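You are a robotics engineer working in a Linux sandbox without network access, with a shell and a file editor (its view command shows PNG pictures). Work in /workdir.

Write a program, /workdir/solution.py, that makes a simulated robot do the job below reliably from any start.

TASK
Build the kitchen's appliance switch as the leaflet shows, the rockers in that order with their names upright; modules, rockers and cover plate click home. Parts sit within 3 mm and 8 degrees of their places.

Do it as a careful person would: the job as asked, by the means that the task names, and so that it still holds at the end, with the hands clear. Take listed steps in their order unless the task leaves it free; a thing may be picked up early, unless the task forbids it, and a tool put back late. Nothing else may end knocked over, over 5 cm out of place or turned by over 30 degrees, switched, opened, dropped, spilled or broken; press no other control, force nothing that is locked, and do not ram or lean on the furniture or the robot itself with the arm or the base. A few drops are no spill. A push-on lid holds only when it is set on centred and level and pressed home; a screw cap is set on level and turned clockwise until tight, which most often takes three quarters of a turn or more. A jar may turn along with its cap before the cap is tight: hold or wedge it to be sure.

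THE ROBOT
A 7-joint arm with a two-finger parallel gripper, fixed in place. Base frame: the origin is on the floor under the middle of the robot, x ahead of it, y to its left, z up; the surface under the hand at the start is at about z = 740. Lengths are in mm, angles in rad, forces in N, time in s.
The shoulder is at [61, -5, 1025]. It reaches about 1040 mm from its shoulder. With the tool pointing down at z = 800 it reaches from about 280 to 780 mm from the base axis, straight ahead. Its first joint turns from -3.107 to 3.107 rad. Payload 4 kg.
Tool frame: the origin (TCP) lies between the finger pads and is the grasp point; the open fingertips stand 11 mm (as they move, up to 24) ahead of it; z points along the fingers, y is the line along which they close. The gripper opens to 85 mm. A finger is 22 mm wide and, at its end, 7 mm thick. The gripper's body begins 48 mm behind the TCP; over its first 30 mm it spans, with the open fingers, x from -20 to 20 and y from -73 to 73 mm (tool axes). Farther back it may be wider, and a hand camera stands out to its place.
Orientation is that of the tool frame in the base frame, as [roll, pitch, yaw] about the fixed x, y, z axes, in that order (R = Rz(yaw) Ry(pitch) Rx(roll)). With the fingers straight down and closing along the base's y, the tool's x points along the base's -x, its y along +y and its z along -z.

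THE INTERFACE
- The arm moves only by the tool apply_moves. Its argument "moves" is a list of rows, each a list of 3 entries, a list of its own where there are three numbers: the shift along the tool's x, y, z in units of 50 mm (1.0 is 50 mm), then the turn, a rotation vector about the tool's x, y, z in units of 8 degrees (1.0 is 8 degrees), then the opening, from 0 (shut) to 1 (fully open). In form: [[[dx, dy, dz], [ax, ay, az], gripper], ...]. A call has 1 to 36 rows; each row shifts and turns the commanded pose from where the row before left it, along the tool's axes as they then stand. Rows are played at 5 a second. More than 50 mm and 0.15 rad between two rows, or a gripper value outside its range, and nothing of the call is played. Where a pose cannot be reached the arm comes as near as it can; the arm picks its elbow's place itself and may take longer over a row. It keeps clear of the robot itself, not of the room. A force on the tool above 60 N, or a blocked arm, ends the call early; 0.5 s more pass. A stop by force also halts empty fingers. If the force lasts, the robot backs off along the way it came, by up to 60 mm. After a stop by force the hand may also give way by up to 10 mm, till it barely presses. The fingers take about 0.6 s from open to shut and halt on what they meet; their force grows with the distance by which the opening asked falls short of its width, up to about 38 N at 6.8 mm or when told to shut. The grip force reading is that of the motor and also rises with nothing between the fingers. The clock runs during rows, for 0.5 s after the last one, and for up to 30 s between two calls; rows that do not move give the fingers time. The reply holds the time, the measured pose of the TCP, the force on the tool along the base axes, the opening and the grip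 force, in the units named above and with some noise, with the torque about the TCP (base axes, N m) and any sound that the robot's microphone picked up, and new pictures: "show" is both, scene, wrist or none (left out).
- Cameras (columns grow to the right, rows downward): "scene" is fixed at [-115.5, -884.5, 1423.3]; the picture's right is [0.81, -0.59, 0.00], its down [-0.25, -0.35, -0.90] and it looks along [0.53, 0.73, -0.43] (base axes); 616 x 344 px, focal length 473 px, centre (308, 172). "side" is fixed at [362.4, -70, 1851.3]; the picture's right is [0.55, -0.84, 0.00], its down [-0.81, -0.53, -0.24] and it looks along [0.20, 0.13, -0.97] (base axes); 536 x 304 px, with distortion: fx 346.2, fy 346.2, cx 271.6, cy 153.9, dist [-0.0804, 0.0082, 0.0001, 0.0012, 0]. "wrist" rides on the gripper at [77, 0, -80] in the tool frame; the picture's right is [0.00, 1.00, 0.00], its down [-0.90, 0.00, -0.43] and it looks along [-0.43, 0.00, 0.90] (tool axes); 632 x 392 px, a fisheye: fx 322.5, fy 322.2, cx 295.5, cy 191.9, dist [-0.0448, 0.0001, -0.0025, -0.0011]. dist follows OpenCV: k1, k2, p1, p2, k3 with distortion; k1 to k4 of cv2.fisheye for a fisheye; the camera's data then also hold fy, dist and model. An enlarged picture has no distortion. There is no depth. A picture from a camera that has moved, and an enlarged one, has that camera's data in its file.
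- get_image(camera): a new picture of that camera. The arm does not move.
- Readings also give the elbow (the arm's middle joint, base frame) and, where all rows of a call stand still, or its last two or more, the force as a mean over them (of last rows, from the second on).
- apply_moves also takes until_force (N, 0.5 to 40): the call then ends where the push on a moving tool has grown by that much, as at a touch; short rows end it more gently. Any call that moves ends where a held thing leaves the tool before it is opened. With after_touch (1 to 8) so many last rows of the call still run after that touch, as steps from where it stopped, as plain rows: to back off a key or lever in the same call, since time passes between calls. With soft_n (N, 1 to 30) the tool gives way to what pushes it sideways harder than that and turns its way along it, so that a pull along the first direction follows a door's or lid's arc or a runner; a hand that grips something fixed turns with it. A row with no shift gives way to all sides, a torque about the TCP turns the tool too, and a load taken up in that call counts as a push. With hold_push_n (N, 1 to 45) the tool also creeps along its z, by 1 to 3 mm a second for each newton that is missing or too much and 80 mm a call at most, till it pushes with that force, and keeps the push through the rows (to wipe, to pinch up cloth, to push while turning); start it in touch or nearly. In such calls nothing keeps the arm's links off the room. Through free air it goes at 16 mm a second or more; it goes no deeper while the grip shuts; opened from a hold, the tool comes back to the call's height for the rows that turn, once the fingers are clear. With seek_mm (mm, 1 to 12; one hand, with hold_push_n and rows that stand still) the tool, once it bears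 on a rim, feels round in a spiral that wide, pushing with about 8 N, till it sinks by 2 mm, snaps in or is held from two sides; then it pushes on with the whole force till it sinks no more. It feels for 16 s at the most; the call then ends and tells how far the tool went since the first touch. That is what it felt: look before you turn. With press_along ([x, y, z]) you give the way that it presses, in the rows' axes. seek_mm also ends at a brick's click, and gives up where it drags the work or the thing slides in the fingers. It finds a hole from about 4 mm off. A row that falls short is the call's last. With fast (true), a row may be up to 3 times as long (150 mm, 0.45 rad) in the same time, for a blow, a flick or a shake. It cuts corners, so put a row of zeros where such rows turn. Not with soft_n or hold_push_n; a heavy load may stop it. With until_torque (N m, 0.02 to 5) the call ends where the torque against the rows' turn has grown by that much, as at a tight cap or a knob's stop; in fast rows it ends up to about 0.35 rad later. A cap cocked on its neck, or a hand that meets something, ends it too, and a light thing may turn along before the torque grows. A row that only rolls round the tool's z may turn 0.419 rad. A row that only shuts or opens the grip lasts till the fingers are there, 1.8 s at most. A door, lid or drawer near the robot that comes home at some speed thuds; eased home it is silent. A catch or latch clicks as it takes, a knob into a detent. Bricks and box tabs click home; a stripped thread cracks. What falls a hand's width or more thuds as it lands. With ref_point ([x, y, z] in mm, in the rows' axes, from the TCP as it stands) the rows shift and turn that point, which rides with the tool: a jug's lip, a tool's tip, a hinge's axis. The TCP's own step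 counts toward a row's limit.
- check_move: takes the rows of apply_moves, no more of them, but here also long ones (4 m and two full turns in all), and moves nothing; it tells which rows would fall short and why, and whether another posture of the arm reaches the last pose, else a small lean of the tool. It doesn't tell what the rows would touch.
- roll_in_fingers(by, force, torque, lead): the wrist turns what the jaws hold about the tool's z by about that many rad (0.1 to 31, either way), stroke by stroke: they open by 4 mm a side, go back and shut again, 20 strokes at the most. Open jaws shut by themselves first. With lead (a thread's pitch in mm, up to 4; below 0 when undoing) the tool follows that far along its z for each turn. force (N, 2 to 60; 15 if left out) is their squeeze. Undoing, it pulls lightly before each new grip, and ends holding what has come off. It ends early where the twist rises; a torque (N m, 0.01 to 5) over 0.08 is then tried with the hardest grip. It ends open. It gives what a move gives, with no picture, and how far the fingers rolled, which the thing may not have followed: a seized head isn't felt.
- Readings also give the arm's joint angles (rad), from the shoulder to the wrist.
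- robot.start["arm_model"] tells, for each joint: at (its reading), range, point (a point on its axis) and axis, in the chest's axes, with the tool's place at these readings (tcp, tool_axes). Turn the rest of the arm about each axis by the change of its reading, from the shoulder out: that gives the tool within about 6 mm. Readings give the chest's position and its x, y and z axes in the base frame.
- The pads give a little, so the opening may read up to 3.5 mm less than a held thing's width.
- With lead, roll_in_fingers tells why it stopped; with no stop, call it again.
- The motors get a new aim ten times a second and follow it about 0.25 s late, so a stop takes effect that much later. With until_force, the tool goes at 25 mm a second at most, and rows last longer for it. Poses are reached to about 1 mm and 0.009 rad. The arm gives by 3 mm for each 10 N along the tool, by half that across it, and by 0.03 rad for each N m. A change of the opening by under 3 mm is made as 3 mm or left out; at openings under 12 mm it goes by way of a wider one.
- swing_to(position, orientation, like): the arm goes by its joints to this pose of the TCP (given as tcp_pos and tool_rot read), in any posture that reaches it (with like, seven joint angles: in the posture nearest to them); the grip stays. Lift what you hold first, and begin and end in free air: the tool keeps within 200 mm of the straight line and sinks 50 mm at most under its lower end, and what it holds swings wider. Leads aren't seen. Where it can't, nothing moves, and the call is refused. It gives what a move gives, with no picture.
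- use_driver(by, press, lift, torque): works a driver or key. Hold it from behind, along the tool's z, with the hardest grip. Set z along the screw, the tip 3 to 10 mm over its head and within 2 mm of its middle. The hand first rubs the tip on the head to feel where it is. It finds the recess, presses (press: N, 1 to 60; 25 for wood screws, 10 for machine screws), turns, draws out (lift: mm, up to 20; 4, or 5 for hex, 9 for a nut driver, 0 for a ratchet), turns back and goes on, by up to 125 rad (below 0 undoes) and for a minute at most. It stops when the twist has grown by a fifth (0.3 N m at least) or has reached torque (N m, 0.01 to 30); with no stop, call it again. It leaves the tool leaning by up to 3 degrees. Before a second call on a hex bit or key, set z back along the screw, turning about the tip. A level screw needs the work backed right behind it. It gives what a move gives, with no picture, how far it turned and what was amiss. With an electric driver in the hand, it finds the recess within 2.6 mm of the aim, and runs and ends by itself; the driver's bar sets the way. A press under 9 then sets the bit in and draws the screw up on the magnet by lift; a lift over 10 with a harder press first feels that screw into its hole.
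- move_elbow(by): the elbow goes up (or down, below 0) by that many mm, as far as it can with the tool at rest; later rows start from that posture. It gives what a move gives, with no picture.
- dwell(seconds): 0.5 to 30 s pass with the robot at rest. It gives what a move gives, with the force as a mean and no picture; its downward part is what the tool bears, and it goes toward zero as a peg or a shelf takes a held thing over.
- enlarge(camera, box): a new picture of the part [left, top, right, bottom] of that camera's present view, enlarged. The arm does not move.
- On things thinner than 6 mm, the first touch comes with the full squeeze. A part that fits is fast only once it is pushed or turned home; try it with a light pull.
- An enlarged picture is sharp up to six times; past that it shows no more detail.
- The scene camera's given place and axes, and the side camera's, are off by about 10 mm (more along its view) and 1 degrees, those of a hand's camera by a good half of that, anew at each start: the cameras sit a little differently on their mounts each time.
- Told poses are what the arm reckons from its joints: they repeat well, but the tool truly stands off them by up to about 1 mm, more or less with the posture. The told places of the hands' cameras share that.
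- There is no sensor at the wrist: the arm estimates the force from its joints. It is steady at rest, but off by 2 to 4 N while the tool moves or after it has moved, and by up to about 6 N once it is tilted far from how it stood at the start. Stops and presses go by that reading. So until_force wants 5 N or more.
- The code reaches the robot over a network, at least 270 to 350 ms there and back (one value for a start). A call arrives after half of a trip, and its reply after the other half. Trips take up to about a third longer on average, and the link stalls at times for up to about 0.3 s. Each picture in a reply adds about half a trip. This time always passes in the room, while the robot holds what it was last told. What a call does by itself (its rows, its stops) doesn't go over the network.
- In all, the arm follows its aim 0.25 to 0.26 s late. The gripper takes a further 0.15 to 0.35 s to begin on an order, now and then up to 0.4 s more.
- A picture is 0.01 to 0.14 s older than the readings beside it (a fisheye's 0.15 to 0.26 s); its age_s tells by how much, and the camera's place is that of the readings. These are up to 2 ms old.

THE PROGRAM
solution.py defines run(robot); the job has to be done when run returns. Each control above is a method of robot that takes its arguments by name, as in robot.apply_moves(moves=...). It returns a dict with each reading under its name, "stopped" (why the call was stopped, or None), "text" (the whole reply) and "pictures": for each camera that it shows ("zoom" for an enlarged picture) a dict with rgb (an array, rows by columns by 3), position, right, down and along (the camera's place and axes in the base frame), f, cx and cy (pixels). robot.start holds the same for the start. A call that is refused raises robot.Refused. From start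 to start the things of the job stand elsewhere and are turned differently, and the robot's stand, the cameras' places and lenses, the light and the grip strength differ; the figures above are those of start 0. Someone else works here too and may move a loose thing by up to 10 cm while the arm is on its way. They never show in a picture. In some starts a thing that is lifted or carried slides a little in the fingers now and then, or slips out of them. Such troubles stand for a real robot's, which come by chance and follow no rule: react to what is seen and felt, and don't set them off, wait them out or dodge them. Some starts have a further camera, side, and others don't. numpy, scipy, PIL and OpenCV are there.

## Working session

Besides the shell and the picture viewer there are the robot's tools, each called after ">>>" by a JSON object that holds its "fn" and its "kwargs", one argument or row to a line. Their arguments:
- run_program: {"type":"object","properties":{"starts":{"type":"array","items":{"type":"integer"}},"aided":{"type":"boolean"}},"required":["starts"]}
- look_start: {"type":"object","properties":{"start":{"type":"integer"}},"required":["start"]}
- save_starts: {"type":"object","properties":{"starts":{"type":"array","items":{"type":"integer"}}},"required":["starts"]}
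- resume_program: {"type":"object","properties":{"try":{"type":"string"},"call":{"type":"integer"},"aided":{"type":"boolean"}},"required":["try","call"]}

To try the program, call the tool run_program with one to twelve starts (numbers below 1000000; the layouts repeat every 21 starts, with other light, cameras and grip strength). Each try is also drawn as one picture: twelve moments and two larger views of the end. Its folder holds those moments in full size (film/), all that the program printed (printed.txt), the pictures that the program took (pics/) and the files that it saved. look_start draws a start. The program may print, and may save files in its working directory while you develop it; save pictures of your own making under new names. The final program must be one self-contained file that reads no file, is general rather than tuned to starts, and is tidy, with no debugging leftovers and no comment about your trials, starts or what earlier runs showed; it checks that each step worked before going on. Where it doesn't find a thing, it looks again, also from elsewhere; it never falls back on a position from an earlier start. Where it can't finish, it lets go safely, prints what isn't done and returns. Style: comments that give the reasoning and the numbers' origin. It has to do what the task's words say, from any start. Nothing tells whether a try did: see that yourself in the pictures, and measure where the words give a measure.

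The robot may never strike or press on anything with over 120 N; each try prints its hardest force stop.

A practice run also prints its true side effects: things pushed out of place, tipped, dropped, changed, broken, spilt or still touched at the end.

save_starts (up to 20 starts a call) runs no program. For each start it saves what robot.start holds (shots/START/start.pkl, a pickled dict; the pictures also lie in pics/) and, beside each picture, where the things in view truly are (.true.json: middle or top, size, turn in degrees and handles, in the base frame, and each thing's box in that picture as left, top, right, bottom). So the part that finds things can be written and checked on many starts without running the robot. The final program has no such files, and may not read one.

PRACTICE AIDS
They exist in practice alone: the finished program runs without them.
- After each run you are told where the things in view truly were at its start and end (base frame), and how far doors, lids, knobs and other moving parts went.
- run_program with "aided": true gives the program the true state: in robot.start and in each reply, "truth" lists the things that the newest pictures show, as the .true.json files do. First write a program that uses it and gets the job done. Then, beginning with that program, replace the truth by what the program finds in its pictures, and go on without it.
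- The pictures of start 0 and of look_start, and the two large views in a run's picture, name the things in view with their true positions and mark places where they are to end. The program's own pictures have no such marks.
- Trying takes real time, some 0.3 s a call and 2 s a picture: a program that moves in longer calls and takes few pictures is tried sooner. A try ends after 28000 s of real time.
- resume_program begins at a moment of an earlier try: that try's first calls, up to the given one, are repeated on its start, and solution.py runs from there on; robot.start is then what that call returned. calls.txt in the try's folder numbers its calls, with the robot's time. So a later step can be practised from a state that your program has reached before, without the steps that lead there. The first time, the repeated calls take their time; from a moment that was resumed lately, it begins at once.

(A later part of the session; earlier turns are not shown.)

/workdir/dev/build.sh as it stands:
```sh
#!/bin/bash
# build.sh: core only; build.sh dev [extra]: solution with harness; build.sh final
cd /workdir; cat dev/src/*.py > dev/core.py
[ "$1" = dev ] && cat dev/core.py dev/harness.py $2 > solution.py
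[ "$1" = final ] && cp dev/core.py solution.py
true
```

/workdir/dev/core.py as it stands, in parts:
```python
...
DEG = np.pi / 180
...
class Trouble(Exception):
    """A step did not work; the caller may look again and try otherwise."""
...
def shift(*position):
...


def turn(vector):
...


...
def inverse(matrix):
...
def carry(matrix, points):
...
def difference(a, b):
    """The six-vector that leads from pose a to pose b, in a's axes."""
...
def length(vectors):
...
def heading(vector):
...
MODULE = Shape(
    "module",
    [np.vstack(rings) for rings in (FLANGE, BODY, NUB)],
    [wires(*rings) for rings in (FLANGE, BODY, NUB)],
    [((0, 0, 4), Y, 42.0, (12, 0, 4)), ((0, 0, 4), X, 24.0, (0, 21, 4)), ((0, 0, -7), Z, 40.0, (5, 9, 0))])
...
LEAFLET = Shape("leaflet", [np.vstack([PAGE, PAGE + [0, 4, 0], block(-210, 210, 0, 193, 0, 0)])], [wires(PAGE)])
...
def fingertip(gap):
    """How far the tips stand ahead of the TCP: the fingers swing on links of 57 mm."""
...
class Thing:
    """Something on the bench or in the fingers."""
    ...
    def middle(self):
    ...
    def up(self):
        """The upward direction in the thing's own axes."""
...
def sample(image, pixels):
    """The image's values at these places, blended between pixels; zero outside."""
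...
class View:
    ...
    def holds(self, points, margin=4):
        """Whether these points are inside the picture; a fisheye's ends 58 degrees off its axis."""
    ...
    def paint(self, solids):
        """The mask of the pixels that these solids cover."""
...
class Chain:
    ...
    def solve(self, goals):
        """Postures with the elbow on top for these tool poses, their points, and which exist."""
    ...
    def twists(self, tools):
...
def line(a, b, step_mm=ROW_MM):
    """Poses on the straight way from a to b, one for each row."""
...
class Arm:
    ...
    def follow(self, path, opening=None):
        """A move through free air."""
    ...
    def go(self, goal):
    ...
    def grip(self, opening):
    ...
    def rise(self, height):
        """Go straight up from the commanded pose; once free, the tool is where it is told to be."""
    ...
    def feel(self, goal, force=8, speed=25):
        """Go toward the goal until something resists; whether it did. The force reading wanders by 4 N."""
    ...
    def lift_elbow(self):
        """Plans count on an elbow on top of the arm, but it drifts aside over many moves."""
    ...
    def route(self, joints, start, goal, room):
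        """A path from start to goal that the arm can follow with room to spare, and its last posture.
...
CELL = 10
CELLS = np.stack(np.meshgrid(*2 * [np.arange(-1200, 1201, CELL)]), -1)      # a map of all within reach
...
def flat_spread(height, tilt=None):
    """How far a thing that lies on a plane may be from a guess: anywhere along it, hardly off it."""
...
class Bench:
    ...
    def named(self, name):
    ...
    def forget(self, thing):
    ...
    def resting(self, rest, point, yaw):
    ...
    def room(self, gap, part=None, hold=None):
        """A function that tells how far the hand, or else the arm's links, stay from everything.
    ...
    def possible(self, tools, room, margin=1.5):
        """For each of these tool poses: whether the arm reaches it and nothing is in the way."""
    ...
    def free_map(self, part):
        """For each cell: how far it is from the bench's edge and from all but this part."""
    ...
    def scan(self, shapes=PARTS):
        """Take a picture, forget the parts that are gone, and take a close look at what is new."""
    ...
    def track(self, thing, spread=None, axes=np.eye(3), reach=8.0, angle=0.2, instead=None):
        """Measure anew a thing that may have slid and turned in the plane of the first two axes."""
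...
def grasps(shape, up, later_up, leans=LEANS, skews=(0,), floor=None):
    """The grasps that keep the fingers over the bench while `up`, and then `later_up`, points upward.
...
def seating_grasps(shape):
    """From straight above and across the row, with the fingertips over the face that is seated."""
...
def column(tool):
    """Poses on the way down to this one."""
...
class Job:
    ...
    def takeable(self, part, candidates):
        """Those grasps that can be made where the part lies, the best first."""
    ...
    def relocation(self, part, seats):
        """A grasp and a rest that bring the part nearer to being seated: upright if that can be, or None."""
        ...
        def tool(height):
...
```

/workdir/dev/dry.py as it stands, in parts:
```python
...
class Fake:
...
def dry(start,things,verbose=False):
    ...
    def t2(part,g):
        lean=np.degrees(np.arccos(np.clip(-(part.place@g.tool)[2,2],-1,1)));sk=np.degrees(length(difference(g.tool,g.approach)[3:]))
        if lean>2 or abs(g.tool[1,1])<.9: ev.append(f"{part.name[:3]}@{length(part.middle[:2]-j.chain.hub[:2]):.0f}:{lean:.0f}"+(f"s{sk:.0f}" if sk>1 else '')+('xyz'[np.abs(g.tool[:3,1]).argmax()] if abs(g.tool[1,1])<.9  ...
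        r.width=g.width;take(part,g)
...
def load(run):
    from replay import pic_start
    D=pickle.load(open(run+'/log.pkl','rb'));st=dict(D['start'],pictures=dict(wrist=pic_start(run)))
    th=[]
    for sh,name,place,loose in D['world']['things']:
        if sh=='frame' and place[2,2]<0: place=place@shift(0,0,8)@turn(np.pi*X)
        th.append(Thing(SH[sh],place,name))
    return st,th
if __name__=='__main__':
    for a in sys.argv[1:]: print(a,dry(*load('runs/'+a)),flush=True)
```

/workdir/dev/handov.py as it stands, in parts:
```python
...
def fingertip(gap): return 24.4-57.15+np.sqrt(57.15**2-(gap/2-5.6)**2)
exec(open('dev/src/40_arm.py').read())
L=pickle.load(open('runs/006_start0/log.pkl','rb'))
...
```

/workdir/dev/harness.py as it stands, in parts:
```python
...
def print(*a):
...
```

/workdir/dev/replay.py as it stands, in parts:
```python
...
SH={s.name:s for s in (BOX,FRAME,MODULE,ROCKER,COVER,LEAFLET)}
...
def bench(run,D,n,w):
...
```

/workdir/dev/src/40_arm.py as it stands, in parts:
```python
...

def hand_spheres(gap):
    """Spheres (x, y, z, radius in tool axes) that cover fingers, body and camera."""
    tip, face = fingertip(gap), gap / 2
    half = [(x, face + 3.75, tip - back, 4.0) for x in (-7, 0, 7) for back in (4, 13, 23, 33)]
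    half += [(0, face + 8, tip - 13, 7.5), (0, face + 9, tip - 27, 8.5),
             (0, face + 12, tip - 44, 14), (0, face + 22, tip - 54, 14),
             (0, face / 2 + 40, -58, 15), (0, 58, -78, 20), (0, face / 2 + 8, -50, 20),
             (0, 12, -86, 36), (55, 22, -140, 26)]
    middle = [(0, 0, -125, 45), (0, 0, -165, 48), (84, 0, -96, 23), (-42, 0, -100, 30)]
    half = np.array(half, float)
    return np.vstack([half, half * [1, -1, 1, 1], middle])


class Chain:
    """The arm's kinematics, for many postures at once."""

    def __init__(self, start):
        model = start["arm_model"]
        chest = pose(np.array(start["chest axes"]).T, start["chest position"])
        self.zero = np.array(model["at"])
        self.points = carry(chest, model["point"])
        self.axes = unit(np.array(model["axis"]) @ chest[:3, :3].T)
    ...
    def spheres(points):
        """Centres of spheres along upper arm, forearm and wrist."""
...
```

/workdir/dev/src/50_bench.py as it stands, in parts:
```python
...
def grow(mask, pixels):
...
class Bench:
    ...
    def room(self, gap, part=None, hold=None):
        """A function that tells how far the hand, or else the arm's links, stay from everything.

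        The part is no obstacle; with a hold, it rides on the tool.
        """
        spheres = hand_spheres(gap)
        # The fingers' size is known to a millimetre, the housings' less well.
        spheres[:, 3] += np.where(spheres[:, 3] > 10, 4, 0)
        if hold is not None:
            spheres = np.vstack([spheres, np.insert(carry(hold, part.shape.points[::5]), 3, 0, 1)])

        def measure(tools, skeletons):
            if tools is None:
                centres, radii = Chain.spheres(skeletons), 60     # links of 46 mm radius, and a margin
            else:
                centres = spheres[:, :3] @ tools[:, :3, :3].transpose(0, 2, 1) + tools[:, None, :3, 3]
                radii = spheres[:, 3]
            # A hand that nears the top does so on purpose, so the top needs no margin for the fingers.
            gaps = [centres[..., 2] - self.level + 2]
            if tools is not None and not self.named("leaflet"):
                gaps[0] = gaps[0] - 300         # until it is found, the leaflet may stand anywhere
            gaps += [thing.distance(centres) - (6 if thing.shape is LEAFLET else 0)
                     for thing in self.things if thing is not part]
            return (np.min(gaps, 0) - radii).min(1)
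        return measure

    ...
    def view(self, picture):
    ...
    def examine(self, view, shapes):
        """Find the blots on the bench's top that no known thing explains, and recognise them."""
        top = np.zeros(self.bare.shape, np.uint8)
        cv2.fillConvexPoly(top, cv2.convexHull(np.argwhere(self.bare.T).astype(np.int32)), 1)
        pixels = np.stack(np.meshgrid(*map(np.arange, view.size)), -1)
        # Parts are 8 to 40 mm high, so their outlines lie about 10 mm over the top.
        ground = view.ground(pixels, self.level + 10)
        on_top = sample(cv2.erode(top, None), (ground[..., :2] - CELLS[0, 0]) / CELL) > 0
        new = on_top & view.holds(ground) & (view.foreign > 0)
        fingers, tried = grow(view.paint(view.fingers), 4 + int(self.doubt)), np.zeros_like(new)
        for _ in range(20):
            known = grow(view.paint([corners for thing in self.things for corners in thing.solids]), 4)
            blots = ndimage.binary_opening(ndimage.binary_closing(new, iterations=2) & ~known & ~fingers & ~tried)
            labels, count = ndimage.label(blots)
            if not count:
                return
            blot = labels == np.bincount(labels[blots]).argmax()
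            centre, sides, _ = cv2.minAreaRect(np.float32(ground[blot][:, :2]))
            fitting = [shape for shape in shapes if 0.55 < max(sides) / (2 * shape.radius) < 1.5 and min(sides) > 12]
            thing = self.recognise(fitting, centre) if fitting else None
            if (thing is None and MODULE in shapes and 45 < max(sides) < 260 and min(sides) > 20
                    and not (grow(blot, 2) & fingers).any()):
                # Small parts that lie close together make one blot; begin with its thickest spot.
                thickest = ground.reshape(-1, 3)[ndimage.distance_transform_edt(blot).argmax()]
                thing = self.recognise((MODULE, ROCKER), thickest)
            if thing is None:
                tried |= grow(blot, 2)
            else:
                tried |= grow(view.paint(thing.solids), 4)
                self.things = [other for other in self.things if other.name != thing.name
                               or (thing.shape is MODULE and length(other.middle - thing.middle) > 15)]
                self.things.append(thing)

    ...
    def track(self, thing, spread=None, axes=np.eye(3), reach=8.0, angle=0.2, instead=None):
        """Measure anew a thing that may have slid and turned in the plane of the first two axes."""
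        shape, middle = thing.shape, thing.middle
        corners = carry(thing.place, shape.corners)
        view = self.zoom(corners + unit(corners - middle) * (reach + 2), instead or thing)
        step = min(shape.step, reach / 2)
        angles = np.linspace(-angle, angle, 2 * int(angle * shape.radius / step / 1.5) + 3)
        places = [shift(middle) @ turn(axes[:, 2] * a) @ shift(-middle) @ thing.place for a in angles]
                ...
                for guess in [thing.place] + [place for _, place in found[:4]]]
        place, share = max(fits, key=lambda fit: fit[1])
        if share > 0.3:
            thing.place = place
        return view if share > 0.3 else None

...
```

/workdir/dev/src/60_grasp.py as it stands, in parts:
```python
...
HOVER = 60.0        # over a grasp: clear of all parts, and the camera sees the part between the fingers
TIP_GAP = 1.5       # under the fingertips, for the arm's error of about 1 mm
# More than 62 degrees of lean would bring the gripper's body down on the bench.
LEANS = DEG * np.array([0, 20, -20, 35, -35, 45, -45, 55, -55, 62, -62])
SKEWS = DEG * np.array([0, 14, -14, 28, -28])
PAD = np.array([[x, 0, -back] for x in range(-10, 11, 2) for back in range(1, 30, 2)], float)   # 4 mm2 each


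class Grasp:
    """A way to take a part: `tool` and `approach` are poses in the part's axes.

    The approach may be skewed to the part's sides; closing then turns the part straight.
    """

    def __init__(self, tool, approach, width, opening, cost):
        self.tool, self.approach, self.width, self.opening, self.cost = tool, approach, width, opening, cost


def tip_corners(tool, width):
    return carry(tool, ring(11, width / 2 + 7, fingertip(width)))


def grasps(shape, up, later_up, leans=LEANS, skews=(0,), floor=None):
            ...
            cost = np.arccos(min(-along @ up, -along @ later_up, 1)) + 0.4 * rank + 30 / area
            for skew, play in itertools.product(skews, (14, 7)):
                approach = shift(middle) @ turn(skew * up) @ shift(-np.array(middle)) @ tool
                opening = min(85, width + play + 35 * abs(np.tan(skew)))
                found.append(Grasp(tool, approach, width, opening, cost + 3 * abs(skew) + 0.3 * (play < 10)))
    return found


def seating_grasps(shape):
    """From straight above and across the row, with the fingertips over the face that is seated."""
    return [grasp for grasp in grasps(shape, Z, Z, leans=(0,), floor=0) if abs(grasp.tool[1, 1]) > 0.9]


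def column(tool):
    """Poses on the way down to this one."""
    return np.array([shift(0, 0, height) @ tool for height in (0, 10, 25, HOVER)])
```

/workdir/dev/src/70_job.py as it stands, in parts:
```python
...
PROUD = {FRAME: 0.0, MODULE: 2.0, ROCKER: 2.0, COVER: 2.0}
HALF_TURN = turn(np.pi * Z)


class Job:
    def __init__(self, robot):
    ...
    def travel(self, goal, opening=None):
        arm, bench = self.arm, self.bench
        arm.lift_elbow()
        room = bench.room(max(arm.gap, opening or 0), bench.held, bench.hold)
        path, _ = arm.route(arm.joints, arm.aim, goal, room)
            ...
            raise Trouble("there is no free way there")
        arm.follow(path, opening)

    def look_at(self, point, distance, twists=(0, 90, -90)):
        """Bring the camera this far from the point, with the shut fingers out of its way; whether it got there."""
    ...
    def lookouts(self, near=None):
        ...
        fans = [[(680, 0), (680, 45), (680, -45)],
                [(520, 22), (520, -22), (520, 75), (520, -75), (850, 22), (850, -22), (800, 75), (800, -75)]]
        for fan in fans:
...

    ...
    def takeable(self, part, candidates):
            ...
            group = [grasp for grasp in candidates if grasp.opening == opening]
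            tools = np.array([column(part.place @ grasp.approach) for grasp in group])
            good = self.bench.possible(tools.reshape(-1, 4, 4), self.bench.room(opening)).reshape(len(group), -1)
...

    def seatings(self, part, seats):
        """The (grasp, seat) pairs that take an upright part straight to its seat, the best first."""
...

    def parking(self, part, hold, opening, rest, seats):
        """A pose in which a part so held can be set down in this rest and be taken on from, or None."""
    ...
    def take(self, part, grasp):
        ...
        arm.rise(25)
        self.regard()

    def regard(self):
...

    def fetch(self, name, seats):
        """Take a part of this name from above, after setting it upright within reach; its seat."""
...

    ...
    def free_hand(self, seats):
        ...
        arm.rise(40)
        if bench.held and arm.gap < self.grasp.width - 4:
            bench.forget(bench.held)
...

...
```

View /workdir/dev/a.png

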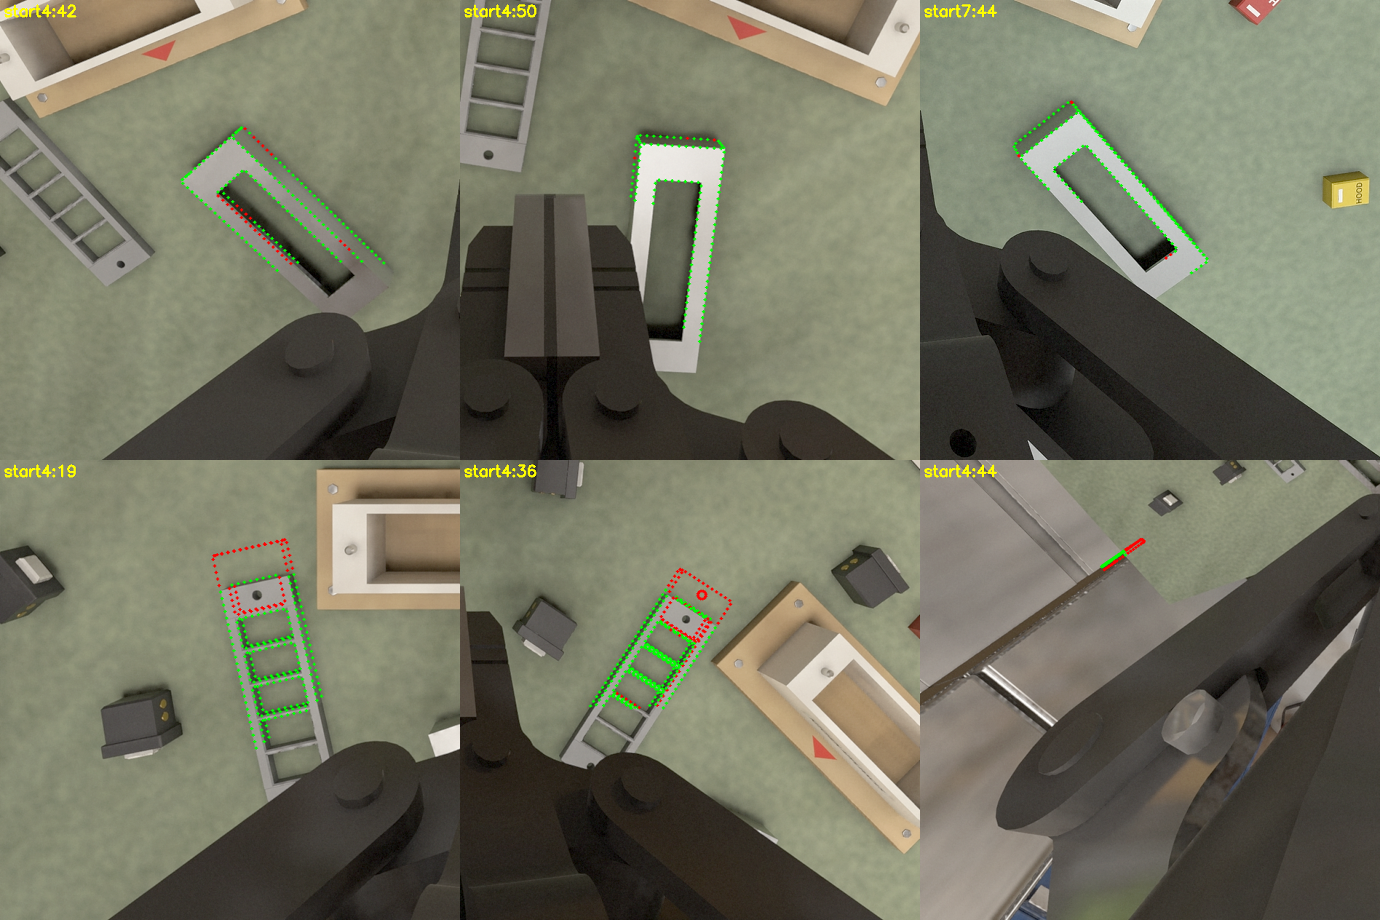

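```bash
cd /workdir; python3 - <<'E'
import re
s=open('dev/dry.py').read()
s=s.replace("    return st,th\nif __name__","""    n=int(run.split('start')[1])%21
    for sh,name,x,y,yaw in {4:[('cover','cover',440,58,18)],7:[('cover','cover',424,-77,-117)],10:[('rocker','yellow rocker',370,-168,141)]}.get(n,[]):
        if not any(t.name==name for t in th): th.append(Thing(SH[sh],shift(x,y,740)@turn(yaw*DEG*Z),name))
    for t in th: t.place=shift(0,0,740-D['world']['level'])@t.place
    return st,th
RUNS=['007_start0','007_start1']+[f'009_start{i}' for i in range(2,12)]
if __name__""")
open('dev/dry.py','w').write(s)
E
cat > dev/t_reach.py <<'E'
import sys;sys.path.insert(0,'dev')
from dry import *
for run in RUNS:
    st,th=load('runs/'+run);r=Fake(st);j=Job(r);b=j.bench;b.things=th;j.box=b.named('box')[0];out=[]
    for p in th:
        if not p.loose: continue
        rad=length(p.middle[:2]-j.chain.hub[:2])
        def best(g):
            t=j.takeable(p,g)
            return t and (round(np.degrees(np.arccos(np.clip(-(p.place@t[0].tool)[2,2],-1,1)))),'xyz'[np.abs(t[0].tool[:3,1]).argmax()],round(np.degrees(length(difference(t[0].tool,t[0].approach)[3:]))))
        if p.shape is MODULE:
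            a=best(grasps(p.shape,p.up,Z))
            if a: out.append(f'm{rad:.0f}:U{a[0]}');continue
        elif best(seating_grasps(p.shape)): continue
        a=best(grasps(p.shape,p.up,p.up)) or best(grasps(p.shape,p.up,p.up,skews=DEG*np.array([10,-10,20,-20,30,-30,40,-40])))
        out.append(f"{p.name[0]}{rad:.0f}:{'%d%s'%a[:2]+('s%d'%a[2] if a[2] else '') if a else 'NONE'}")
    print(run[9:],' '.join(out),flush=True)
E
dev/build.sh; python3 dev/t_reach.py
```

```text
0 m723:20y m671:U45 y742:20y m662:0y m868:35z m903:45ys40
1 c826:20x f756:20x y730:20y b738:20y m495:0y m534:0y m494:U35 m409:0y m453:0y
2 c826:20y m782:20z m599:U35 m648:U35 m735:20z m843:35y
3 m689:0y m735:20y m671:0y m611:U45 r749:20y m846:35z
4 m704:0y m759:U45 m560:0y g747:20y m693:0y b856:35x m663:U45
5 m688:0y m841:U45 m733:20y m582:U45 m399:U35
6 m723:20y m702:U45 g725:20y m709:0y m975:55zs20 m685:U35 b908:NONE
7 m639:0y m670:U45 m879:35z m736:20y o727:20y m614:0y
8 c722:20y m713:20y m662:0y m576:0y m698:U45 m490:0y
9 m669:U45 m676:U55 b664:0x m746:20y m882:35z m346:U45
10 c820:35y m717:U45 m640:0y m719:0y m680:U45 m819:U35
11 m514:0y m581:U45 b773:20y m784:20z m889:35z m427:U45
```

```bash
cd /workdir; cat > dev/t_one.py <<'E'
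import sys;sys.path.insert(0,'dev')
from dry import *
def show(run,sel):
    st,th=load('runs/'+run);r=Fake(st);j=Job(r);b=j.bench;b.things=th;j.box=b.named('box')[0]
    p=[t for t in th if sel(t)][0];L=b.named('leaflet')[0]
    print(run,p.name,p.middle.round(),'hub',j.chain.hub.round(),'in leaflet frame',carry(inverse(L.place),p.middle).round(),'bearing',round(heading(p.middle-j.chain.hub)/DEG),'axes',p.place[:2,:3].T.round(2).tolist())
    for g in grasps(p.shape,p.up,p.up,skews=DEG*np.array([0,20,-20,40,-40])):
        if g.opening-g.width-35*abs(np.tan(length(difference(g.tool,g.approach)[3:])))<10: continue
        T=column(p.place@g.approach);room=b.room(g.opening)
        w=T[:,:3,3]-310*T[:,:3,2]-j.chain.points[1]
        if length(w).max()>745: continue
        q,sk,met=j.chain.solve(T)
        print(' lean',round(np.degrees(np.arccos(-T[0,2,2]))),'xyz'[np.abs(g.tool[:3,1]).argmax()],'sk',round(np.degrees(length(difference(g.tool,g.approach)[3:]))),'reach',length(w)[[0,3]].round(),'room',room(T,None).min().round(1),room(None,sk).min().round(),met*1,q[0].round(2),round(g.cost,2))
show('009_start6',lambda t:t.name=='blue rocker')
show('007_start0',lambda t:t.name=='module' and t.middle[1]>550)
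E
python3 dev/t_one.py
```

```text
009_start6 blue rocker [ 948. -190.  746.] hub [60. -0.  0.] in leaflet frame [259. 124.  11.] bearing -12 axes [[-0.96, 0.28], [-0.28, -0.96], [-0.0, -0.0]]
 lean 35 y sk 0 reach [720. 722.] room -51.0 30.0 [1 1 1 1] [-0.19  1.42  0.03  0.35  0.04  0.75 -0.12] 0.87
 lean 35 y sk 20 reach [728. 730.] room -35.7 35.0 [0 0 0 0] [-0.29  1.5  -0.06  0.18 -0.19  0.89  0.44] 1.92
 lean 35 y sk 20 reach [739. 742.] room -57.8 21.0 [0 0 0 0] [-0.12  1.63  0.1  -0.13  0.23  1.12 -0.6 ] 1.92
 lean 35 y sk 0 reach [720. 722.] room -51.0 30.0 [0 0 0 0] [-0.19  1.42  0.03  0.35  0.04  0.75  3.02] 0.87
 lean 35 y sk 20 reach [728. 730.] room -35.7 35.0 [0 0 0 0] [-0.29  1.5  -0.06  0.18 -0.19  0.89 -2.7 ] 1.92
 lean 35 y sk 20 reach [739. 742.] room -57.8 26.0 [0 0 0 0] [-0.1   1.44  0.1   0.32  0.26  0.87  2.48] 1.92
 lean 45 y sk 0 reach [678. 677.] room -54.7 37.0 [0 0 1 1] [-0.17  1.3   0.06  0.78  0.08  0.29 -0.2 ] 1.05
 lean 45 y sk 20 reach [688. 687.] room -35.1 34.0 [1 1 1 1] [-0.35  1.34 -0.17  0.69 -0.35  0.41  0.71] 2.1
 lean 45 y sk 20 reach [704. 703.] room -65.3 21.0 [1 1 1 1] [-0.03  1.39  0.2   0.56  0.44  0.58 -0.93] 2.1
 lean 45 y sk 40 reach [732. 731.] room -14.5 43.0 [0 0 0 0] [-0.39  1.67 -0.16 -0.09 -0.46  1.06  0.99] 3.15
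 lean 45 y sk 0 reach [678. 677.] room -54.7 37.0 [0 0 0 0] [-0.17  1.3   0.06  0.78  0.08  0.29  2.95] 1.05
 lean 45 y sk 20 reach [688. 687.] room -35.1 34.0 [1 1 1 1] [-0.35  1.34 -0.17  0.69 -0.35  0.41 -2.43] 2.1
 lean 45 y sk 20 reach [704. 703.] room -65.3 21.0 [1 1 1 1] [-0.03  1.39  0.2   0.56  0.44  0.58  2.22] 2.1
 lean 45 y sk 40 reach [732. 731.] room -14.5 44.0 [0 0 0 0] [-0.39  1.64 -0.17 -0.03 -0.47  1.03 -2.14] 3.15
 lean 55 y sk 0 reach [646. 641.] room -57.1 36.0 [0 0 0 0] [-0.1   1.27  0.4   1.01  0.07 -0.08 -0.29] 1.22
 lean 55 y sk 20 reach [658. 653.] room -34.7 47.0 [0 0 0 0] [-0.51  1.36 -0.73  0.91 -0.52  0.09  1.18] 2.27
 lean 55 y sk 20 reach [677. 672.] room -71.6 23.0 [0 0 1 1] [ 0.1   1.38  0.47  0.8   0.63  0.31 -1.36] 2.27
 lean 55 y sk 40 reach [711. 706.] room -12.2 35.0 [1 1 1 1] [-0.49  1.51 -0.32  0.46 -0.72  0.7   1.43] 3.31
 lean 55 y sk 40 reach [743. 739.] room -74.4 -7.0 [0 0 0 0] [ 0.05  1.65  0.26  0.07  0.67  1.02 -1.35] 3.31
 lean 55 y sk 0 reach [646. 641.] room -57.1 36.0 [0 0 0 0] [-0.1   1.27  0.4   1.01  0.07 -0.08  2.85] 1.22
 lean 55 y sk 20 reach [658. 653.] room -34.7 47.0 [0 0 0 0] [-0.51  1.36 -0.73  0.91 -0.52  0.09 -1.96] 2.27
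 lean 55 y sk 20 reach [677. 672.] room -71.6 23.0 [0 0 1 1] [0.1  1.38 0.47 0.8  0.63 0.31 1.78] 2.27
 lean 55 y sk 40 reach [711. 706.] room -14.5 35.0 [1 1 1 1] [-0.49  1.51 -0.32  0.46 -0.72  0.7  -1.71] 3.31
 lean 55 y sk 40 reach [743. 739.] room -74.4 -7.0 [0 0 0 0] [0.05 1.65 0.26 0.07 0.67 1.02 1.8 ] 3.31
 lean 62 y sk 0 reach [631. 623.] room -57.4 47.0 [0 0 0 0] [-0.02  1.33  0.37  1.08  0.07 -0.3  -0.46] 1.32
 lean 62 y sk 20 reach [645. 636.] room -34.5 24.0 [0 0 0 0] [-0.67  1.51 -0.74  0.99 -0.41 -0.1   1.46] 2.36
 lean 62 y sk 20 reach [665. 657.] room -75.1 36.0 [0 0 0 0] [ 0.26  1.46  0.96  0.92  0.63  0.16 -1.67] 2.36
 lean 62 y sk 40 reach [702. 694.] room -10.9 37.0 [1 1 1 1] [-0.55  1.53 -0.43  0.55 -0.87  0.64  1.69] 3.41
 lean 62 y sk 40 reach [737. 730.] room -79.3 -11.0 [0 0 0 0] [ 0.02  1.84  0.33 -0.29  0.69  1.16 -1.32] 3.41
 lean 62 y sk 0 reach [631. 623.] room -57.4 47.0 [0 0 0 0] [-0.02  1.33  0.37  1.08  0.07 -0.3   2.69] 1.32
 lean 62 y sk 20 reach [645. 636.] room -34.5 24.0 [0 0 0 0] [-0.67  1.51 -0.74  0.99 -0.41 -0.1  -1.68] 2.36
 lean 62 y sk 20 reach [665. 657.] room -75.1 36.0 [0 0 0 0] [0.26 1.45 0.96 0.92 0.63 0.16 1.47] 2.36
 lean 62 y sk 40 reach [702. 694.] room -31.6 37.0 [1 1 1 1] [-0.55  1.53 -0.43  0.55 -0.87  0.64 -1.45] 3.41
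 lean 62 y sk 40 reach [737. 730.] room -79.3 -11.0 [0 0 0 0] [ 0.02  1.84  0.32 -0.28  0.69  1.16  1.81] 3.41
 lean 62 x sk 40 reach [742. 735.] room -31.4 46.0 [0 0 0 0] [-0.52  1.65 -0.3   0.21 -0.83  0.97 -1.57] 3.8
 lean 62 x sk 40 reach [742. 735.] room 0.5 46.0 [0 0 0 0] [-0.52  1.65 -0.3   0.21 -0.83  0.97  1.57] 3.8
007_start0 module [714. 571. 752.] hub [60.  0.  0.] in leaflet frame [-485. -123.   12.] bearing 41 axes [[0.04, -0.05], [0.77, 0.63], [-0.63, 0.77]]
 lean 45 y sk 40 reach [738. 737.] room 8.6 41.0 [0 0 0 0] [ 0.51  1.65 -0.18 -0.04 -0.54  1.19  1.22] 3.06
 lean 45 y sk 40 reach [738. 737.] room 8.6 41.0 [0 0 0 0] [ 0.51  1.65 -0.18 -0.04 -0.54  1.19 -1.92] 3.06
 lean 55 y sk 40 reach [724. 720.] room 8.8 40.0 [1 1 1 1] [ 0.42  1.54 -0.28  0.36 -0.74  0.96  1.55] 3.24
 lean 55 y sk 40 reach [724. 720.] room -15.1 40.0 [1 1 1 1] [ 0.42  1.54 -0.28  0.36 -0.74  0.96 -1.59] 3.24
 lean 62 y sk 40 reach [720. 713.] room -0.2 41.0 [1 1 1 1] [ 0.37  1.57 -0.35  0.42 -0.86  0.93  1.72] 3.38
 lean 62 y sk 40 reach [720. 713.] room -32.1 41.0 [1 1 1 1] [ 0.37  1.57 -0.35  0.42 -0.86  0.93 -1.42] 3.38
 lean 35 z sk 0 reach [685. 688.] room 6.0 113.0 [0 0 0 0] [ 0.7   1.25 -0.02  0.77 -0.05  0.51  3.15] 1.6
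 lean 35 z sk 20 reach [703. 705.] room 8.6 118.0 [1 1 1 1] [ 0.58  1.32 -0.11  0.62 -0.3   0.69 -2.53] 2.65
 lean 35 z sk 20 reach [696. 698.] room 8.2 123.0 [1 1 1 1] [0.83 1.28 0.1  0.69 0.23 0.61 2.49] 2.65
 lean 35 z sk 40 reach [732. 734.] room 13.3 135.0 [1 1 1 0] [0.89 1.46 0.14 0.27 0.36 1.01 2.08] 3.7
 lean 35 z sk 0 reach [685. 688.] room 6.0 113.0 [1 1 1 1] [ 0.7   1.25 -0.02  0.77 -0.05  0.51  0.01] 1.6
 lean 35 z sk 20 reach [703. 705.] room 8.6 118.0 [1 1 1 1] [ 0.58  1.32 -0.11  0.62 -0.3   0.69  0.61] 2.65
 lean 35 z sk 20 reach [696. 698.] room 8.2 123.0 [1 1 1 1] [ 0.83  1.28  0.1   0.69  0.23  0.61 -0.66] 2.65
 lean 35 z sk 40 reach [732. 734.] room 13.3 135.0 [1 1 1 0] [ 0.89  1.46  0.14  0.27  0.36  1.01 -1.06] 3.7
 lean 45 z sk 0 reach [644. 644.] room 5.9 93.0 [0 0 0 0] [0.69 1.18 0.17 1.05 0.03 0.12 3.09] 1.78
 lean 45 z sk 20 reach [665. 664.] room 8.5 86.0 [1 1 1 1] [ 0.49  1.27 -0.27  0.9  -0.47  0.35 -2.22] 2.83
 lean 45 z sk 20 reach [661. 660.] room 8.0 103.0 [0 0 0 1] [0.95 1.24 0.22 0.95 0.32 0.28 2.23] 2.83
 lean 45 z sk 40 reach [716. 716.] room 10.5 48.0 [1 1 1 1] [ 0.46  1.43 -0.21  0.47 -0.58  0.86 -1.92] 3.88
 lean 45 z sk 40 reach [709. 708.] room 10.5 117.0 [1 1 1 1] [0.98 1.38 0.24 0.58 0.57 0.77 1.78] 3.88
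 lean 45 z sk 0 reach [644. 644.] room 5.9 93.0 [0 0 0 0] [ 0.69  1.18  0.17  1.05  0.03  0.12 -0.05] 1.78
 lean 45 z sk 20 reach [665. 664.] room 8.5 86.0 [1 1 1 1] [ 0.49  1.27 -0.27  0.9  -0.47  0.35  0.92] 2.83
 lean 45 z sk 20 reach [661. 660.] room 8.0 104.0 [0 0 0 1] [ 0.95  1.24  0.22  0.95  0.32  0.28 -0.91] 2.83
 lean 45 z sk 40 reach [716. 716.] room 11.2 48.0 [1 1 1 1] [ 0.46  1.43 -0.21  0.47 -0.58  0.86  1.22] 3.88
 lean 45 z sk 40 reach [709. 708.] room 12.1 117.0 [1 1 1 1] [ 0.98  1.38  0.24  0.58  0.57  0.77 -1.36] 3.88
 lean 55 z sk 0 reach [614. 608.] room -13.5 82.0 [0 0 0 0] [ 0.72  1.2  -0.18  1.21  0.07 -0.22  3.01] 1.95
 lean 55 z sk 20 reach [636. 631.] room -13.5 110.0 [0 0 0 0] [ 0.3   1.35 -0.88  1.07 -0.71  0.05 -1.66] 3.0
 lean 55 z sk 20 reach [635. 630.] room -13.5 107.0 [0 0 0 0] [1.15 1.31 0.88 1.12 0.69 0.03 1.56] 3.0
 lean 55 z sk 40 reach [696. 692.] room -13.5 37.0 [1 1 1 1] [ 0.37  1.43 -0.35  0.67 -0.79  0.7  -1.59] 4.04
 lean 55 z sk 40 reach [695. 690.] room -13.5 87.0 [1 1 1 1] [1.07 1.4  0.37 0.71 0.78 0.67 1.46] 4.04
 lean 55 z sk 0 reach [614. 608.] room 5.9 81.0 [0 0 0 0] [ 0.72  1.2  -0.18  1.21  0.07 -0.22 -0.13] 1.95
 lean 55 z sk 20 reach [636. 631.] room 7.8 110.0 [0 0 0 0] [ 0.3   1.35 -0.88  1.07 -0.71  0.05  1.48] 3.0
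 lean 55 z sk 20 reach [635. 630.] room 7.7 107.0 [0 0 0 0] [ 1.15  1.31  0.88  1.12  0.69  0.03 -1.58] 3.0
 lean 55 z sk 40 reach [696. 692.] room 10.6 37.0 [1 1 1 1] [ 0.37  1.43 -0.35  0.67 -0.79  0.7   1.55] 4.04
 lean 55 z sk 40 reach [695. 690.] room 10.6 87.0 [1 1 1 1] [ 1.07  1.4   0.37  0.71  0.78  0.66 -1.69] 4.04
 lean 62 z sk 0 reach [601. 592.] room -30.4 37.0 [0 0 0 0] [ 0.72  1.24  0.01  1.26  0.   -0.44  3.06] 2.08
 lean 62 z sk 20 reach [624. 615.] room -30.4 1.0 [0 0 0 0] [ 0.15  1.53 -0.89  1.14 -0.5  -0.12 -1.5 ] 3.12
 lean 62 z sk 20 reach [626. 617.] room -30.4 30.0 [0 0 0 0] [ 1.32  1.47  0.88  1.19  0.54 -0.11  1.36] 3.12
 lean 62 z sk 40 reach [688. 680.] room -30.4 37.0 [1 1 1 1] [ 0.32  1.47 -0.44  0.73 -0.94  0.66 -1.35] 4.17
 lean 62 z sk 40 reach [691. 684.] room -30.4 64.0 [1 1 1 1] [1.13 1.45 0.45 0.74 0.93 0.66 1.24] 4.17
 lean 62 z sk 0 reach [601. 592.] room 1.4 37.0 [1 1 1 1] [ 0.72  1.24  0.01  1.26  0.   -0.44 -0.08] 2.08
 lean 62 z sk 20 reach [624. 615.] room 1.4 1.0 [0 0 0 0] [ 0.14  1.53 -0.89  1.14 -0.5  -0.12  1.65] 3.12
 lean 62 z sk 20 reach [626. 617.] room 1.4 30.0 [0 0 0 0] [ 1.32  1.47  0.88  1.19  0.54 -0.11 -1.78] 3.12
 lean 62 z sk 40 reach [688. 680.] room 1.4 37.0 [1 1 1 1] [ 0.32  1.47 -0.44  0.73 -0.94  0.66  1.79] 4.17
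 lean 62 z sk 40 reach [691. 684.] room 1.4 64.0 [1 1 1 1] [ 1.13  1.45  0.45  0.74  0.93  0.66 -1.91] 4.17
```

```bash
cd /workdir
python3 - <<'E'
def sub(f,a,b,n=1):
    s=open(f).read();assert s.count(a)>=1,(f,a);open(f,'w').write(s.replace(a,b) if n==0 else s.replace(a,b,n))
f='dev/src/40_arm.py'
s=open(f).read()
a=s.index('def hand_spheres');b=s.index('class Chain')
s=s[:a]+'''def hand_spheres(gap):
    """Spheres (x, y, z, radius in tool axes) that cover fingers, links, body and camera."""
    tip, face = fingertip(gap), gap / 2
    half = [(x, face + 3.75, tip - back, 4.0) for x in (-7, 0, 7) for back in (4, 13, 23, 33)]
    half += [(0, face + 8, tip - 13, 7.5), (0, face + 9, tip - 27, 8.5), (0, face + 14, tip - 41, 12)]
    # The outer link runs from the finger's heel to a knuckle that swings forward as the fingers shut.
    heel, knuckle = np.array([face + 25.7, tip - 51]), np.array([57.5 + gap / 16, -63.5 - gap / 3.6])
    half += [(x, *spot, 10.5) for x in (-6, 6) for spot in np.linspace(heel, knuckle, 4)]
    half += [(x, *spot, 11) for x in (-12, 12) for spot in np.linspace([face + 8, tip - 45], [13, -77], 4)]
    half += [(0, 42, -82, 20), (0, 12, -92, 38), (55, 22, -140, 29)]
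    middle = [(0, 0, -125, 47), (0, 0, -165, 51), (84, 0, -96, 26), (-42, 0, -100, 33)]
    half = np.array(half, float)
    return np.vstack([half, half * [1, -1, 1, 1], middle])


'''+s[b:]
open(f,'w').write(s)
f='dev/src/50_bench.py'
sub(f,"""        # The fingers' size is known to a millimetre, the housings' less well.
        spheres[:, 3] += np.where(spheres[:, 3] > 10, 4, 0)
""","")
sub(f,"(6 if thing.shape is LEAFLET else 0)","(4 if thing.shape is LEAFLET else 0)")
sub(f,"""        new = on_top & view.holds(ground) & (view.foreign > 0)
        fingers, tried = grow(view.paint(view.fingers), 4 + int(self.doubt)), np.zeros_like(new)
""","""        unseen = ~(on_top & view.holds(ground)) | grow(view.paint(view.fingers), 2 + int(self.doubt))
        new = ndimage.binary_closing(view.foreign > 0, iterations=2) & ~unseen
""")
sub(f,"""            blots = ndimage.binary_opening(ndimage.binary_closing(new, iterations=2) & ~known & ~fingers & ~tried)
""","""            blots = ndimage.binary_opening(new & ~known)
""")
sub(f,"""            labels, count = ndimage.label(blots)
            if not count:
                return
            blot = labels == np.bincount(labels[blots]).argmax()
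""","""            labels, _ = ndimage.label(blots)
            # What is cut off by the fingers or the bench's edge is left for another view.
            blots &= ~np.isin(labels, labels[grow(unseen, 1)])
            if not blots.any():
                return
            blot = labels == np.bincount(labels[blots]).argmax()
""")
sub(f,"""            if (thing is None and MODULE in shapes and 45 < max(sides) < 260 and min(sides) > 20
                    and not (grow(blot, 2) & fingers).any()):
""","""            if thing is None and MODULE in shapes and 45 < max(sides) < 260 and min(sides) > 20:
""")
sub(f,"tried |= grow(blot, 2)","new &= ~blot")
sub(f,"tried |= grow(view.paint(thing.solids), 4)","new &= ~grow(view.paint(thing.solids), 4)")
sub(f,"""        if share > 0.3:
            thing.place = place
        return view if share > 0.3 else None""","""        if share < 0.45:        # a right fit has about 0.7 of its points on edges, a wrong one 0.25
            return None
        thing.place = place
        return view""")

f='dev/src/60_grasp.py'
s=open(f).read()
a=s.index('# More than 62');b=s.index('def tip_corners')
s=s[:a]+'''# More than 62 degrees of lean would bring the gripper's body down on the bench.
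LEANS = DEG * np.array([0, 20, -20, 35, -35, 45, -45, 55, -55, 62, -62])
SKEWS = DEG * np.array([side * angle for angle in (9, 18, 27, 36, 45) for side in (1, -1)])
PAD = np.array([[x, 0, -back] for x in range(-10, 11, 2) for back in range(1, 30, 2)], float)   # 4 mm2 each


class Grasp:
    """A way to take a part: the tool's pose in the part's axes, and the gaps shut and open.

    A skewed grasp meets the part's corners. That is firm enough to carry it,
    but it may or may not turn straight as the fingers close.
    """

    def __init__(self, tool, width, opening, skew, cost):
        self.tool, self.width, self.opening, self.skew, self.cost = tool, width, opening, skew, cost


'''+s[b:]
a=s.index('            for skew, play in');b=s.index('def seating_grasps')
s=s[:a]+'''            for skew, play in itertools.product(skews, (14, 7)):
                skewed = shift(middle) @ turn(skew * up) @ shift(-np.array(middle)) @ tool
                span = width * np.cos(skew) + 2 * shape.radius * abs(np.sin(skew))
                if shape.radius < 40:
                    span = 2 * np.abs((shape.corners - middle) @ skewed[:3, 1]).max()
                elif skew:
                    span = width * np.cos(skew) + (32 + 2 * width * abs(np.sin(skew))) * abs(np.tan(skew))
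                else:
                    span = width
                if span + play < 85:
                    found.append(Grasp(skewed, width, round(span + play), skew, cost + abs(skew) + 0.3 * (play < 10)))
    return found


'''+s[b:]
open(f,'w').write(s)
E
```

```text
(no output)
```

```bash
cd /workdir; python3 - <<'E'
def sub(f,a,b,n=1):
    s=open(f).read();assert s.count(a)>=1,(f,a);open(f,'w').write(s.replace(a,b) if n==0 else s.replace(a,b,n))
f='dev/src/60_grasp.py'
s=open(f).read()
a=s.index('            for skew, play in');b=s.index('def seating_grasps')
s=s[:a]+'''            for skew in skews:
                skewed = shift(middle) @ turn(skew * up) @ shift(-np.array(middle)) @ tool
                span, across, points = width, skewed[:3, 1], shape.points - middle
                if skew:
                    between = points[np.abs(points @ np.cross(up, across)) < 14] @ across
                    span, skewed = np.ptp(between), shift(across * (between.max() + between.min()) / 2) @ skewed
                # The narrower opening is for a part that lies close to another.
                found += [Grasp(skewed, width, round(span + play), skew, cost + abs(skew) + extra)
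                          for play, extra in ((14, 0), (7, 0.3)) if span + play < 85]
    return found


'''+s[b:]
open(f,'w').write(s)

f='dev/src/70_job.py'
sub(f,'grasp.approach','grasp.tool',0)
sub(f,"""        arm.lift_elbow()
        room =""","""        room =""")
sub(f,"""        arm.follow(path, opening)
""","""        arm.follow(path, opening)
        arm.lift_elbow()
""")
sub(f,"""                [(520, 22), (520, -22), (520, 75), (520, -75), (850, 22), (850, -22), (800, 75), (800, -75)]]""",
"""                [(r, side * b) for r, b in ((370, 20), (370, 70), (530, 25), (850, 22), (700, 80)) for side in (1, -1)]]""")
s=open(f).read()
a=s.index('    def parking');b=s.index('    def fetch')
s=s[:a]+'''    def parking(self, part, hold, opening, rest, seats, joints, start):
        """A place where a part so held can be brought, set down in this rest and be taken on from, or None."""
        bench = self.bench
        free = bench.free_map(part)
        radii = length(CELLS - self.chain.hub[:2])
        spots = CELLS[::4, ::4][((free > 45) & (radii > 380) & (radii < 680))[::4, ::4]]
        if not len(spots):
            return None
        # Short ways are best, and at 520 mm out the hand can lean most ways.
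        costs = (length(spots - part.middle[:2]) + length(spots - self.box.middle[:2])
                 + 2 * np.abs(length(spots - self.chain.hub[:2]) - 520)) / 500
        goals = np.array([bench.resting(rest, spot, yaw) for spot in spots for yaw in np.arange(0, 360, 20) * DEG])
        outline = part.shape.points[::8] @ goals[:, :2, :3].transpose(0, 2, 1) + goals[:, None, :2, 3]
        space = sample(free, (outline - CELLS[0, 0]) / CELL).min(1)
        tools = goals @ inverse(hold)
        costs = np.repeat(costs, 18) + 0.3 * np.abs(self.chain.twists(tools) - joints[6]) - np.minimum(space, 70) / 50
        order = np.argsort(costs)[space[np.argsort(costs)] > 28]
        room, place, tried = bench.room(opening, part), part.place, 0
        try:
            for first in range(0, len(order), 60):
                batch = order[first:first + 60]
                for i in batch[bench.possible(tools[batch], room, 3)][:3]:
                    part.place, tried = goals[i], tried + 1
                    onward = (self.seatings(part, seats) if part.up[2] > 0.95
                              else self.takeable(part, grasps(part.shape, part.up, Z)))
                    if onward and bench.possible(column(tools[i]), room, 3).all() and self.arm.route(
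                            joints, start, shift(0, 0, LIFT) @ tools[i], bench.room(opening, part, hold))[0]:
                        return goals[i]
                if tried > 24:
                    return None
        finally:
            part.place = place
        return None

    def relocation(self, part, seats):
        """A grasp and a rest that bring the part nearer to being seated: upright if that can be, or None."""
        arm = self.arm
        rests = sorted(part.shape.rests, key=lambda rest: -round(rest[2, 2]) - 0.5 * (rest[2, :3] @ part.up))
        options = [(rest, (0,)) for rest in rests if rest[2, 2] > (0.9 if part.up[2] > 0.95 else -0.9)]
        for rest, skews in options + [(rest, SKEWS) for rest in rests if rest[2, :3] @ part.up > 0.95]:
            for grasp in self.takeable(part, grasps(part.shape, part.up, rest[2, :3], skews=skews))[:4]:
                tool = part.place @ grasp.tool
                if arm.route(arm.joints, arm.aim, shift(0, 0, HOVER) @ tool, self.bench.room(grasp.opening))[0]:
                    lifted = shift(0, 0, LIFT) @ tool
                    joints = self.chain.solve(lifted[None])[0][0]
                    if self.parking(part, inverse(grasp.tool), grasp.opening, rest, seats, joints, lifted) is not None:
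                        return grasp, rest
        return None

    # ---- handling

    def take(self, part, grasp):
        arm, bench = self.arm, self.bench
        self.travel(shift(0, 0, HOVER) @ part.place @ grasp.tool, grasp.opening)
        # Someone may have moved the part, or a neighbour, while the arm was on its way.
        bench.scan()
        if part not in bench.things or not bench.track(part):
            bench.forget(part)
            bench.scan()
            raise Trouble(f"the {part.name} is no longer where it was")
        tool = part.place @ grasp.tool
        if not bench.possible(column(tool), bench.room(grasp.opening), 0.5).all():
            raise Trouble(f"the {part.name} must be taken another way")
        arm.follow(line(arm.aim, shift(0, 0, HOVER - 10) @ tool) + [shift(0, 0, HOVER - 15) @ tool])
        if arm.feel(tool) and arm.tool[2, 3] > tool[2, 3] + 2.5:
            raise Trouble(f"the fingers met something over the {part.name}")
        arm.grip(0)
        if not (EMPTY < arm.gap < grasp.opening - 3 if grasp.skew else abs(arm.gap - grasp.width + 0.5) < 3):
            arm.grip(grasp.opening)
            raise Trouble(f"the fingers did not close on the {part.name}")
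        bench.held, bench.hold = part, inverse(grasp.tool)
        self.grasp, self.origin = grasp, part.place
        arm.rise(LIFT)

    def regard(self):
        """Measure how the part sits in the fingers, for it can slide and turn between the pads; whether it was seen."""
        arm, bench = self.arm, self.bench
        part = bench.held
        part.place = arm.tool @ bench.hold
        if arm.gap < EMPTY:
            raise Trouble(f"the {part.name} slipped out")
        if self.grasp.skew or not bench.track(part, flat_spread(0.5, 0.015), arm.tool[:3, [2, 0, 1]], 7, 0.4):
            return False
        bench.hold = inverse(arm.tool) @ part.place
        return True

    def let_go(self, height):
        arm, bench = self.arm, self.bench
        bench.held.place = arm.tool @ bench.hold
        bench.held = bench.hold = None
        arm.grip(self.grasp.opening)
        arm.rise(height)

    def park(self, rest, seats):
        """Set the held part down on a free spot, or else where it came from."""
        arm, bench = self.arm, self.bench
        part = bench.held
        self.regard()
        goal = self.parking(part, bench.hold, self.grasp.opening, rest, seats, arm.joints, arm.aim)
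        if goal is None:
            goal = self.origin
        self.travel(shift(0, 0, LIFT) @ goal @ inverse(bench.hold))
        self.regard()
        tool = goal @ inverse(bench.hold)
        arm.go(shift(0, 0, 12) @ tool)
        arm.feel(shift(0, 0, -2) @ tool, 6, 15)
        self.let_go(HOVER)
        part.place = goal
        if not bench.track(part, angle=0.2 + abs(self.grasp.skew)):
            bench.forget(part)
            bench.scan()

'''+s[b:]
open(f,'w').write(s)
sub(f,"""            self.regard()
            if not bench.track(base""","""            if not self.regard():
                raise Trouble(f"the {part.name} cannot be made out in the fingers")
            if not bench.track(base""")
sub(f,"""        if bench.held and arm.gap < self.grasp.width - 4:""","""        if bench.held and arm.gap < EMPTY:""")
sub(f,"""HALF_TURN = turn(np.pi * Z)
""","""HALF_TURN = turn(np.pi * Z)
LIFT = 25.0     # of a part over the bench, before it is carried off
EMPTY = 8.0     # a gap under this holds nothing: no part is thinner than 12 mm where it is held
""")
f='dev/dry.py'
sub(f,"sk=np.degrees(length(difference(g.tool,g.approach)[3:]))","sk=abs(np.degrees(g.skew))")
sub(f,"for a in sys.argv[1:]:","for a in sys.argv[1:] or RUNS:")
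sub(f,"print(a,dry","print(a[9:],dry")
E
dev/build.sh; (python3 dev/dry.py 007_start0 007_start1 009_start{2,3,4,5} & python3 dev/dry.py 009_start{6,7,8,9,10,11}; wait) 2>&1 | cut -c1-420
```

```text
0 ok sim 561 cpu 12 elbow 14 mod@723:20 mod@519:45 mod@671:45 mod@519:35 mod@903:45s36y mod@519:45 mod@868:35z mod@538:45 yel@742:20
6 FAIL the blue rocker could not be mounted sim 497 cpu 20 elbow 13 mod@723:20 mod@519:35 mod@702:45 mod@519:35 mod@685:35 mod@975:55s18z mod@539:45 gre@725:20 !Trying again: no blue rocker can be reached.
1 ok sim 621 cpu 14 elbow 18 fra@756:20x mod@528:45 mod@505:45 mod@422:35 mod@502:45 mod@494:45 yel@730:20 blu@738:20 cov@826:20x
7 ok sim 544 cpu 11 elbow 11 mod@670:45 mod@484:35 mod@736:20 mod@539:35 mod@879:35z mod@497:35 mod@528:45 ora@727:20
2 ok sim 529 cpu 10 elbow 10 mod@782:20z mod@599:35 mod@648:35 mod@735:20z mod@635:45 mod@843:35 mod@556:45 mod@626:45 cov@826:20
8 ok sim 541 cpu 11 elbow 12 mod@713:20 mod@484:45 mod@560:45 mod@553:45 mod@698:45 mod@556:35 cov@722:20
3 ok sim 544 cpu 12 elbow 13 mod@467:35 mod@735:20 mod@475:35 mod@502:45 mod@611:45 mod@846:35z mod@484:35 red@749:20
9 ok sim 509 cpu 9 elbow 11 mod@669:45 mod@676:55 mod@346:45 mod@746:20 mod@528:45 mod@882:35z mod@560:45 blu@664:0x
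4 ok sim 548 cpu 11 elbow 14 mod@502:35 mod@759:45 mod@553:45 mod@519:45 mod@663:45 gre@747:20 blu@856:35x
10 ok sim 484 cpu 9 elbow 10 mod@717:45 mod@640:45 mod@539:45 mod@680:45 mod@819:35 cov@820:35
5 ok sim 482 cpu 9 elbow 11 mod@399:45 mod@519:45 mod@582:45 mod@733:20 mod@519:45 mod@841:45
11 ok sim 563 cpu 13 elbow 16 mod@427:45 mod@449:45 mod@581:45 mod@784:20z mod@594:35 mod@889:35z mod@497:35 blu@773:20
```

```bash
cd /workdir; dev/build.sh dev
```

```text
(no output)
```

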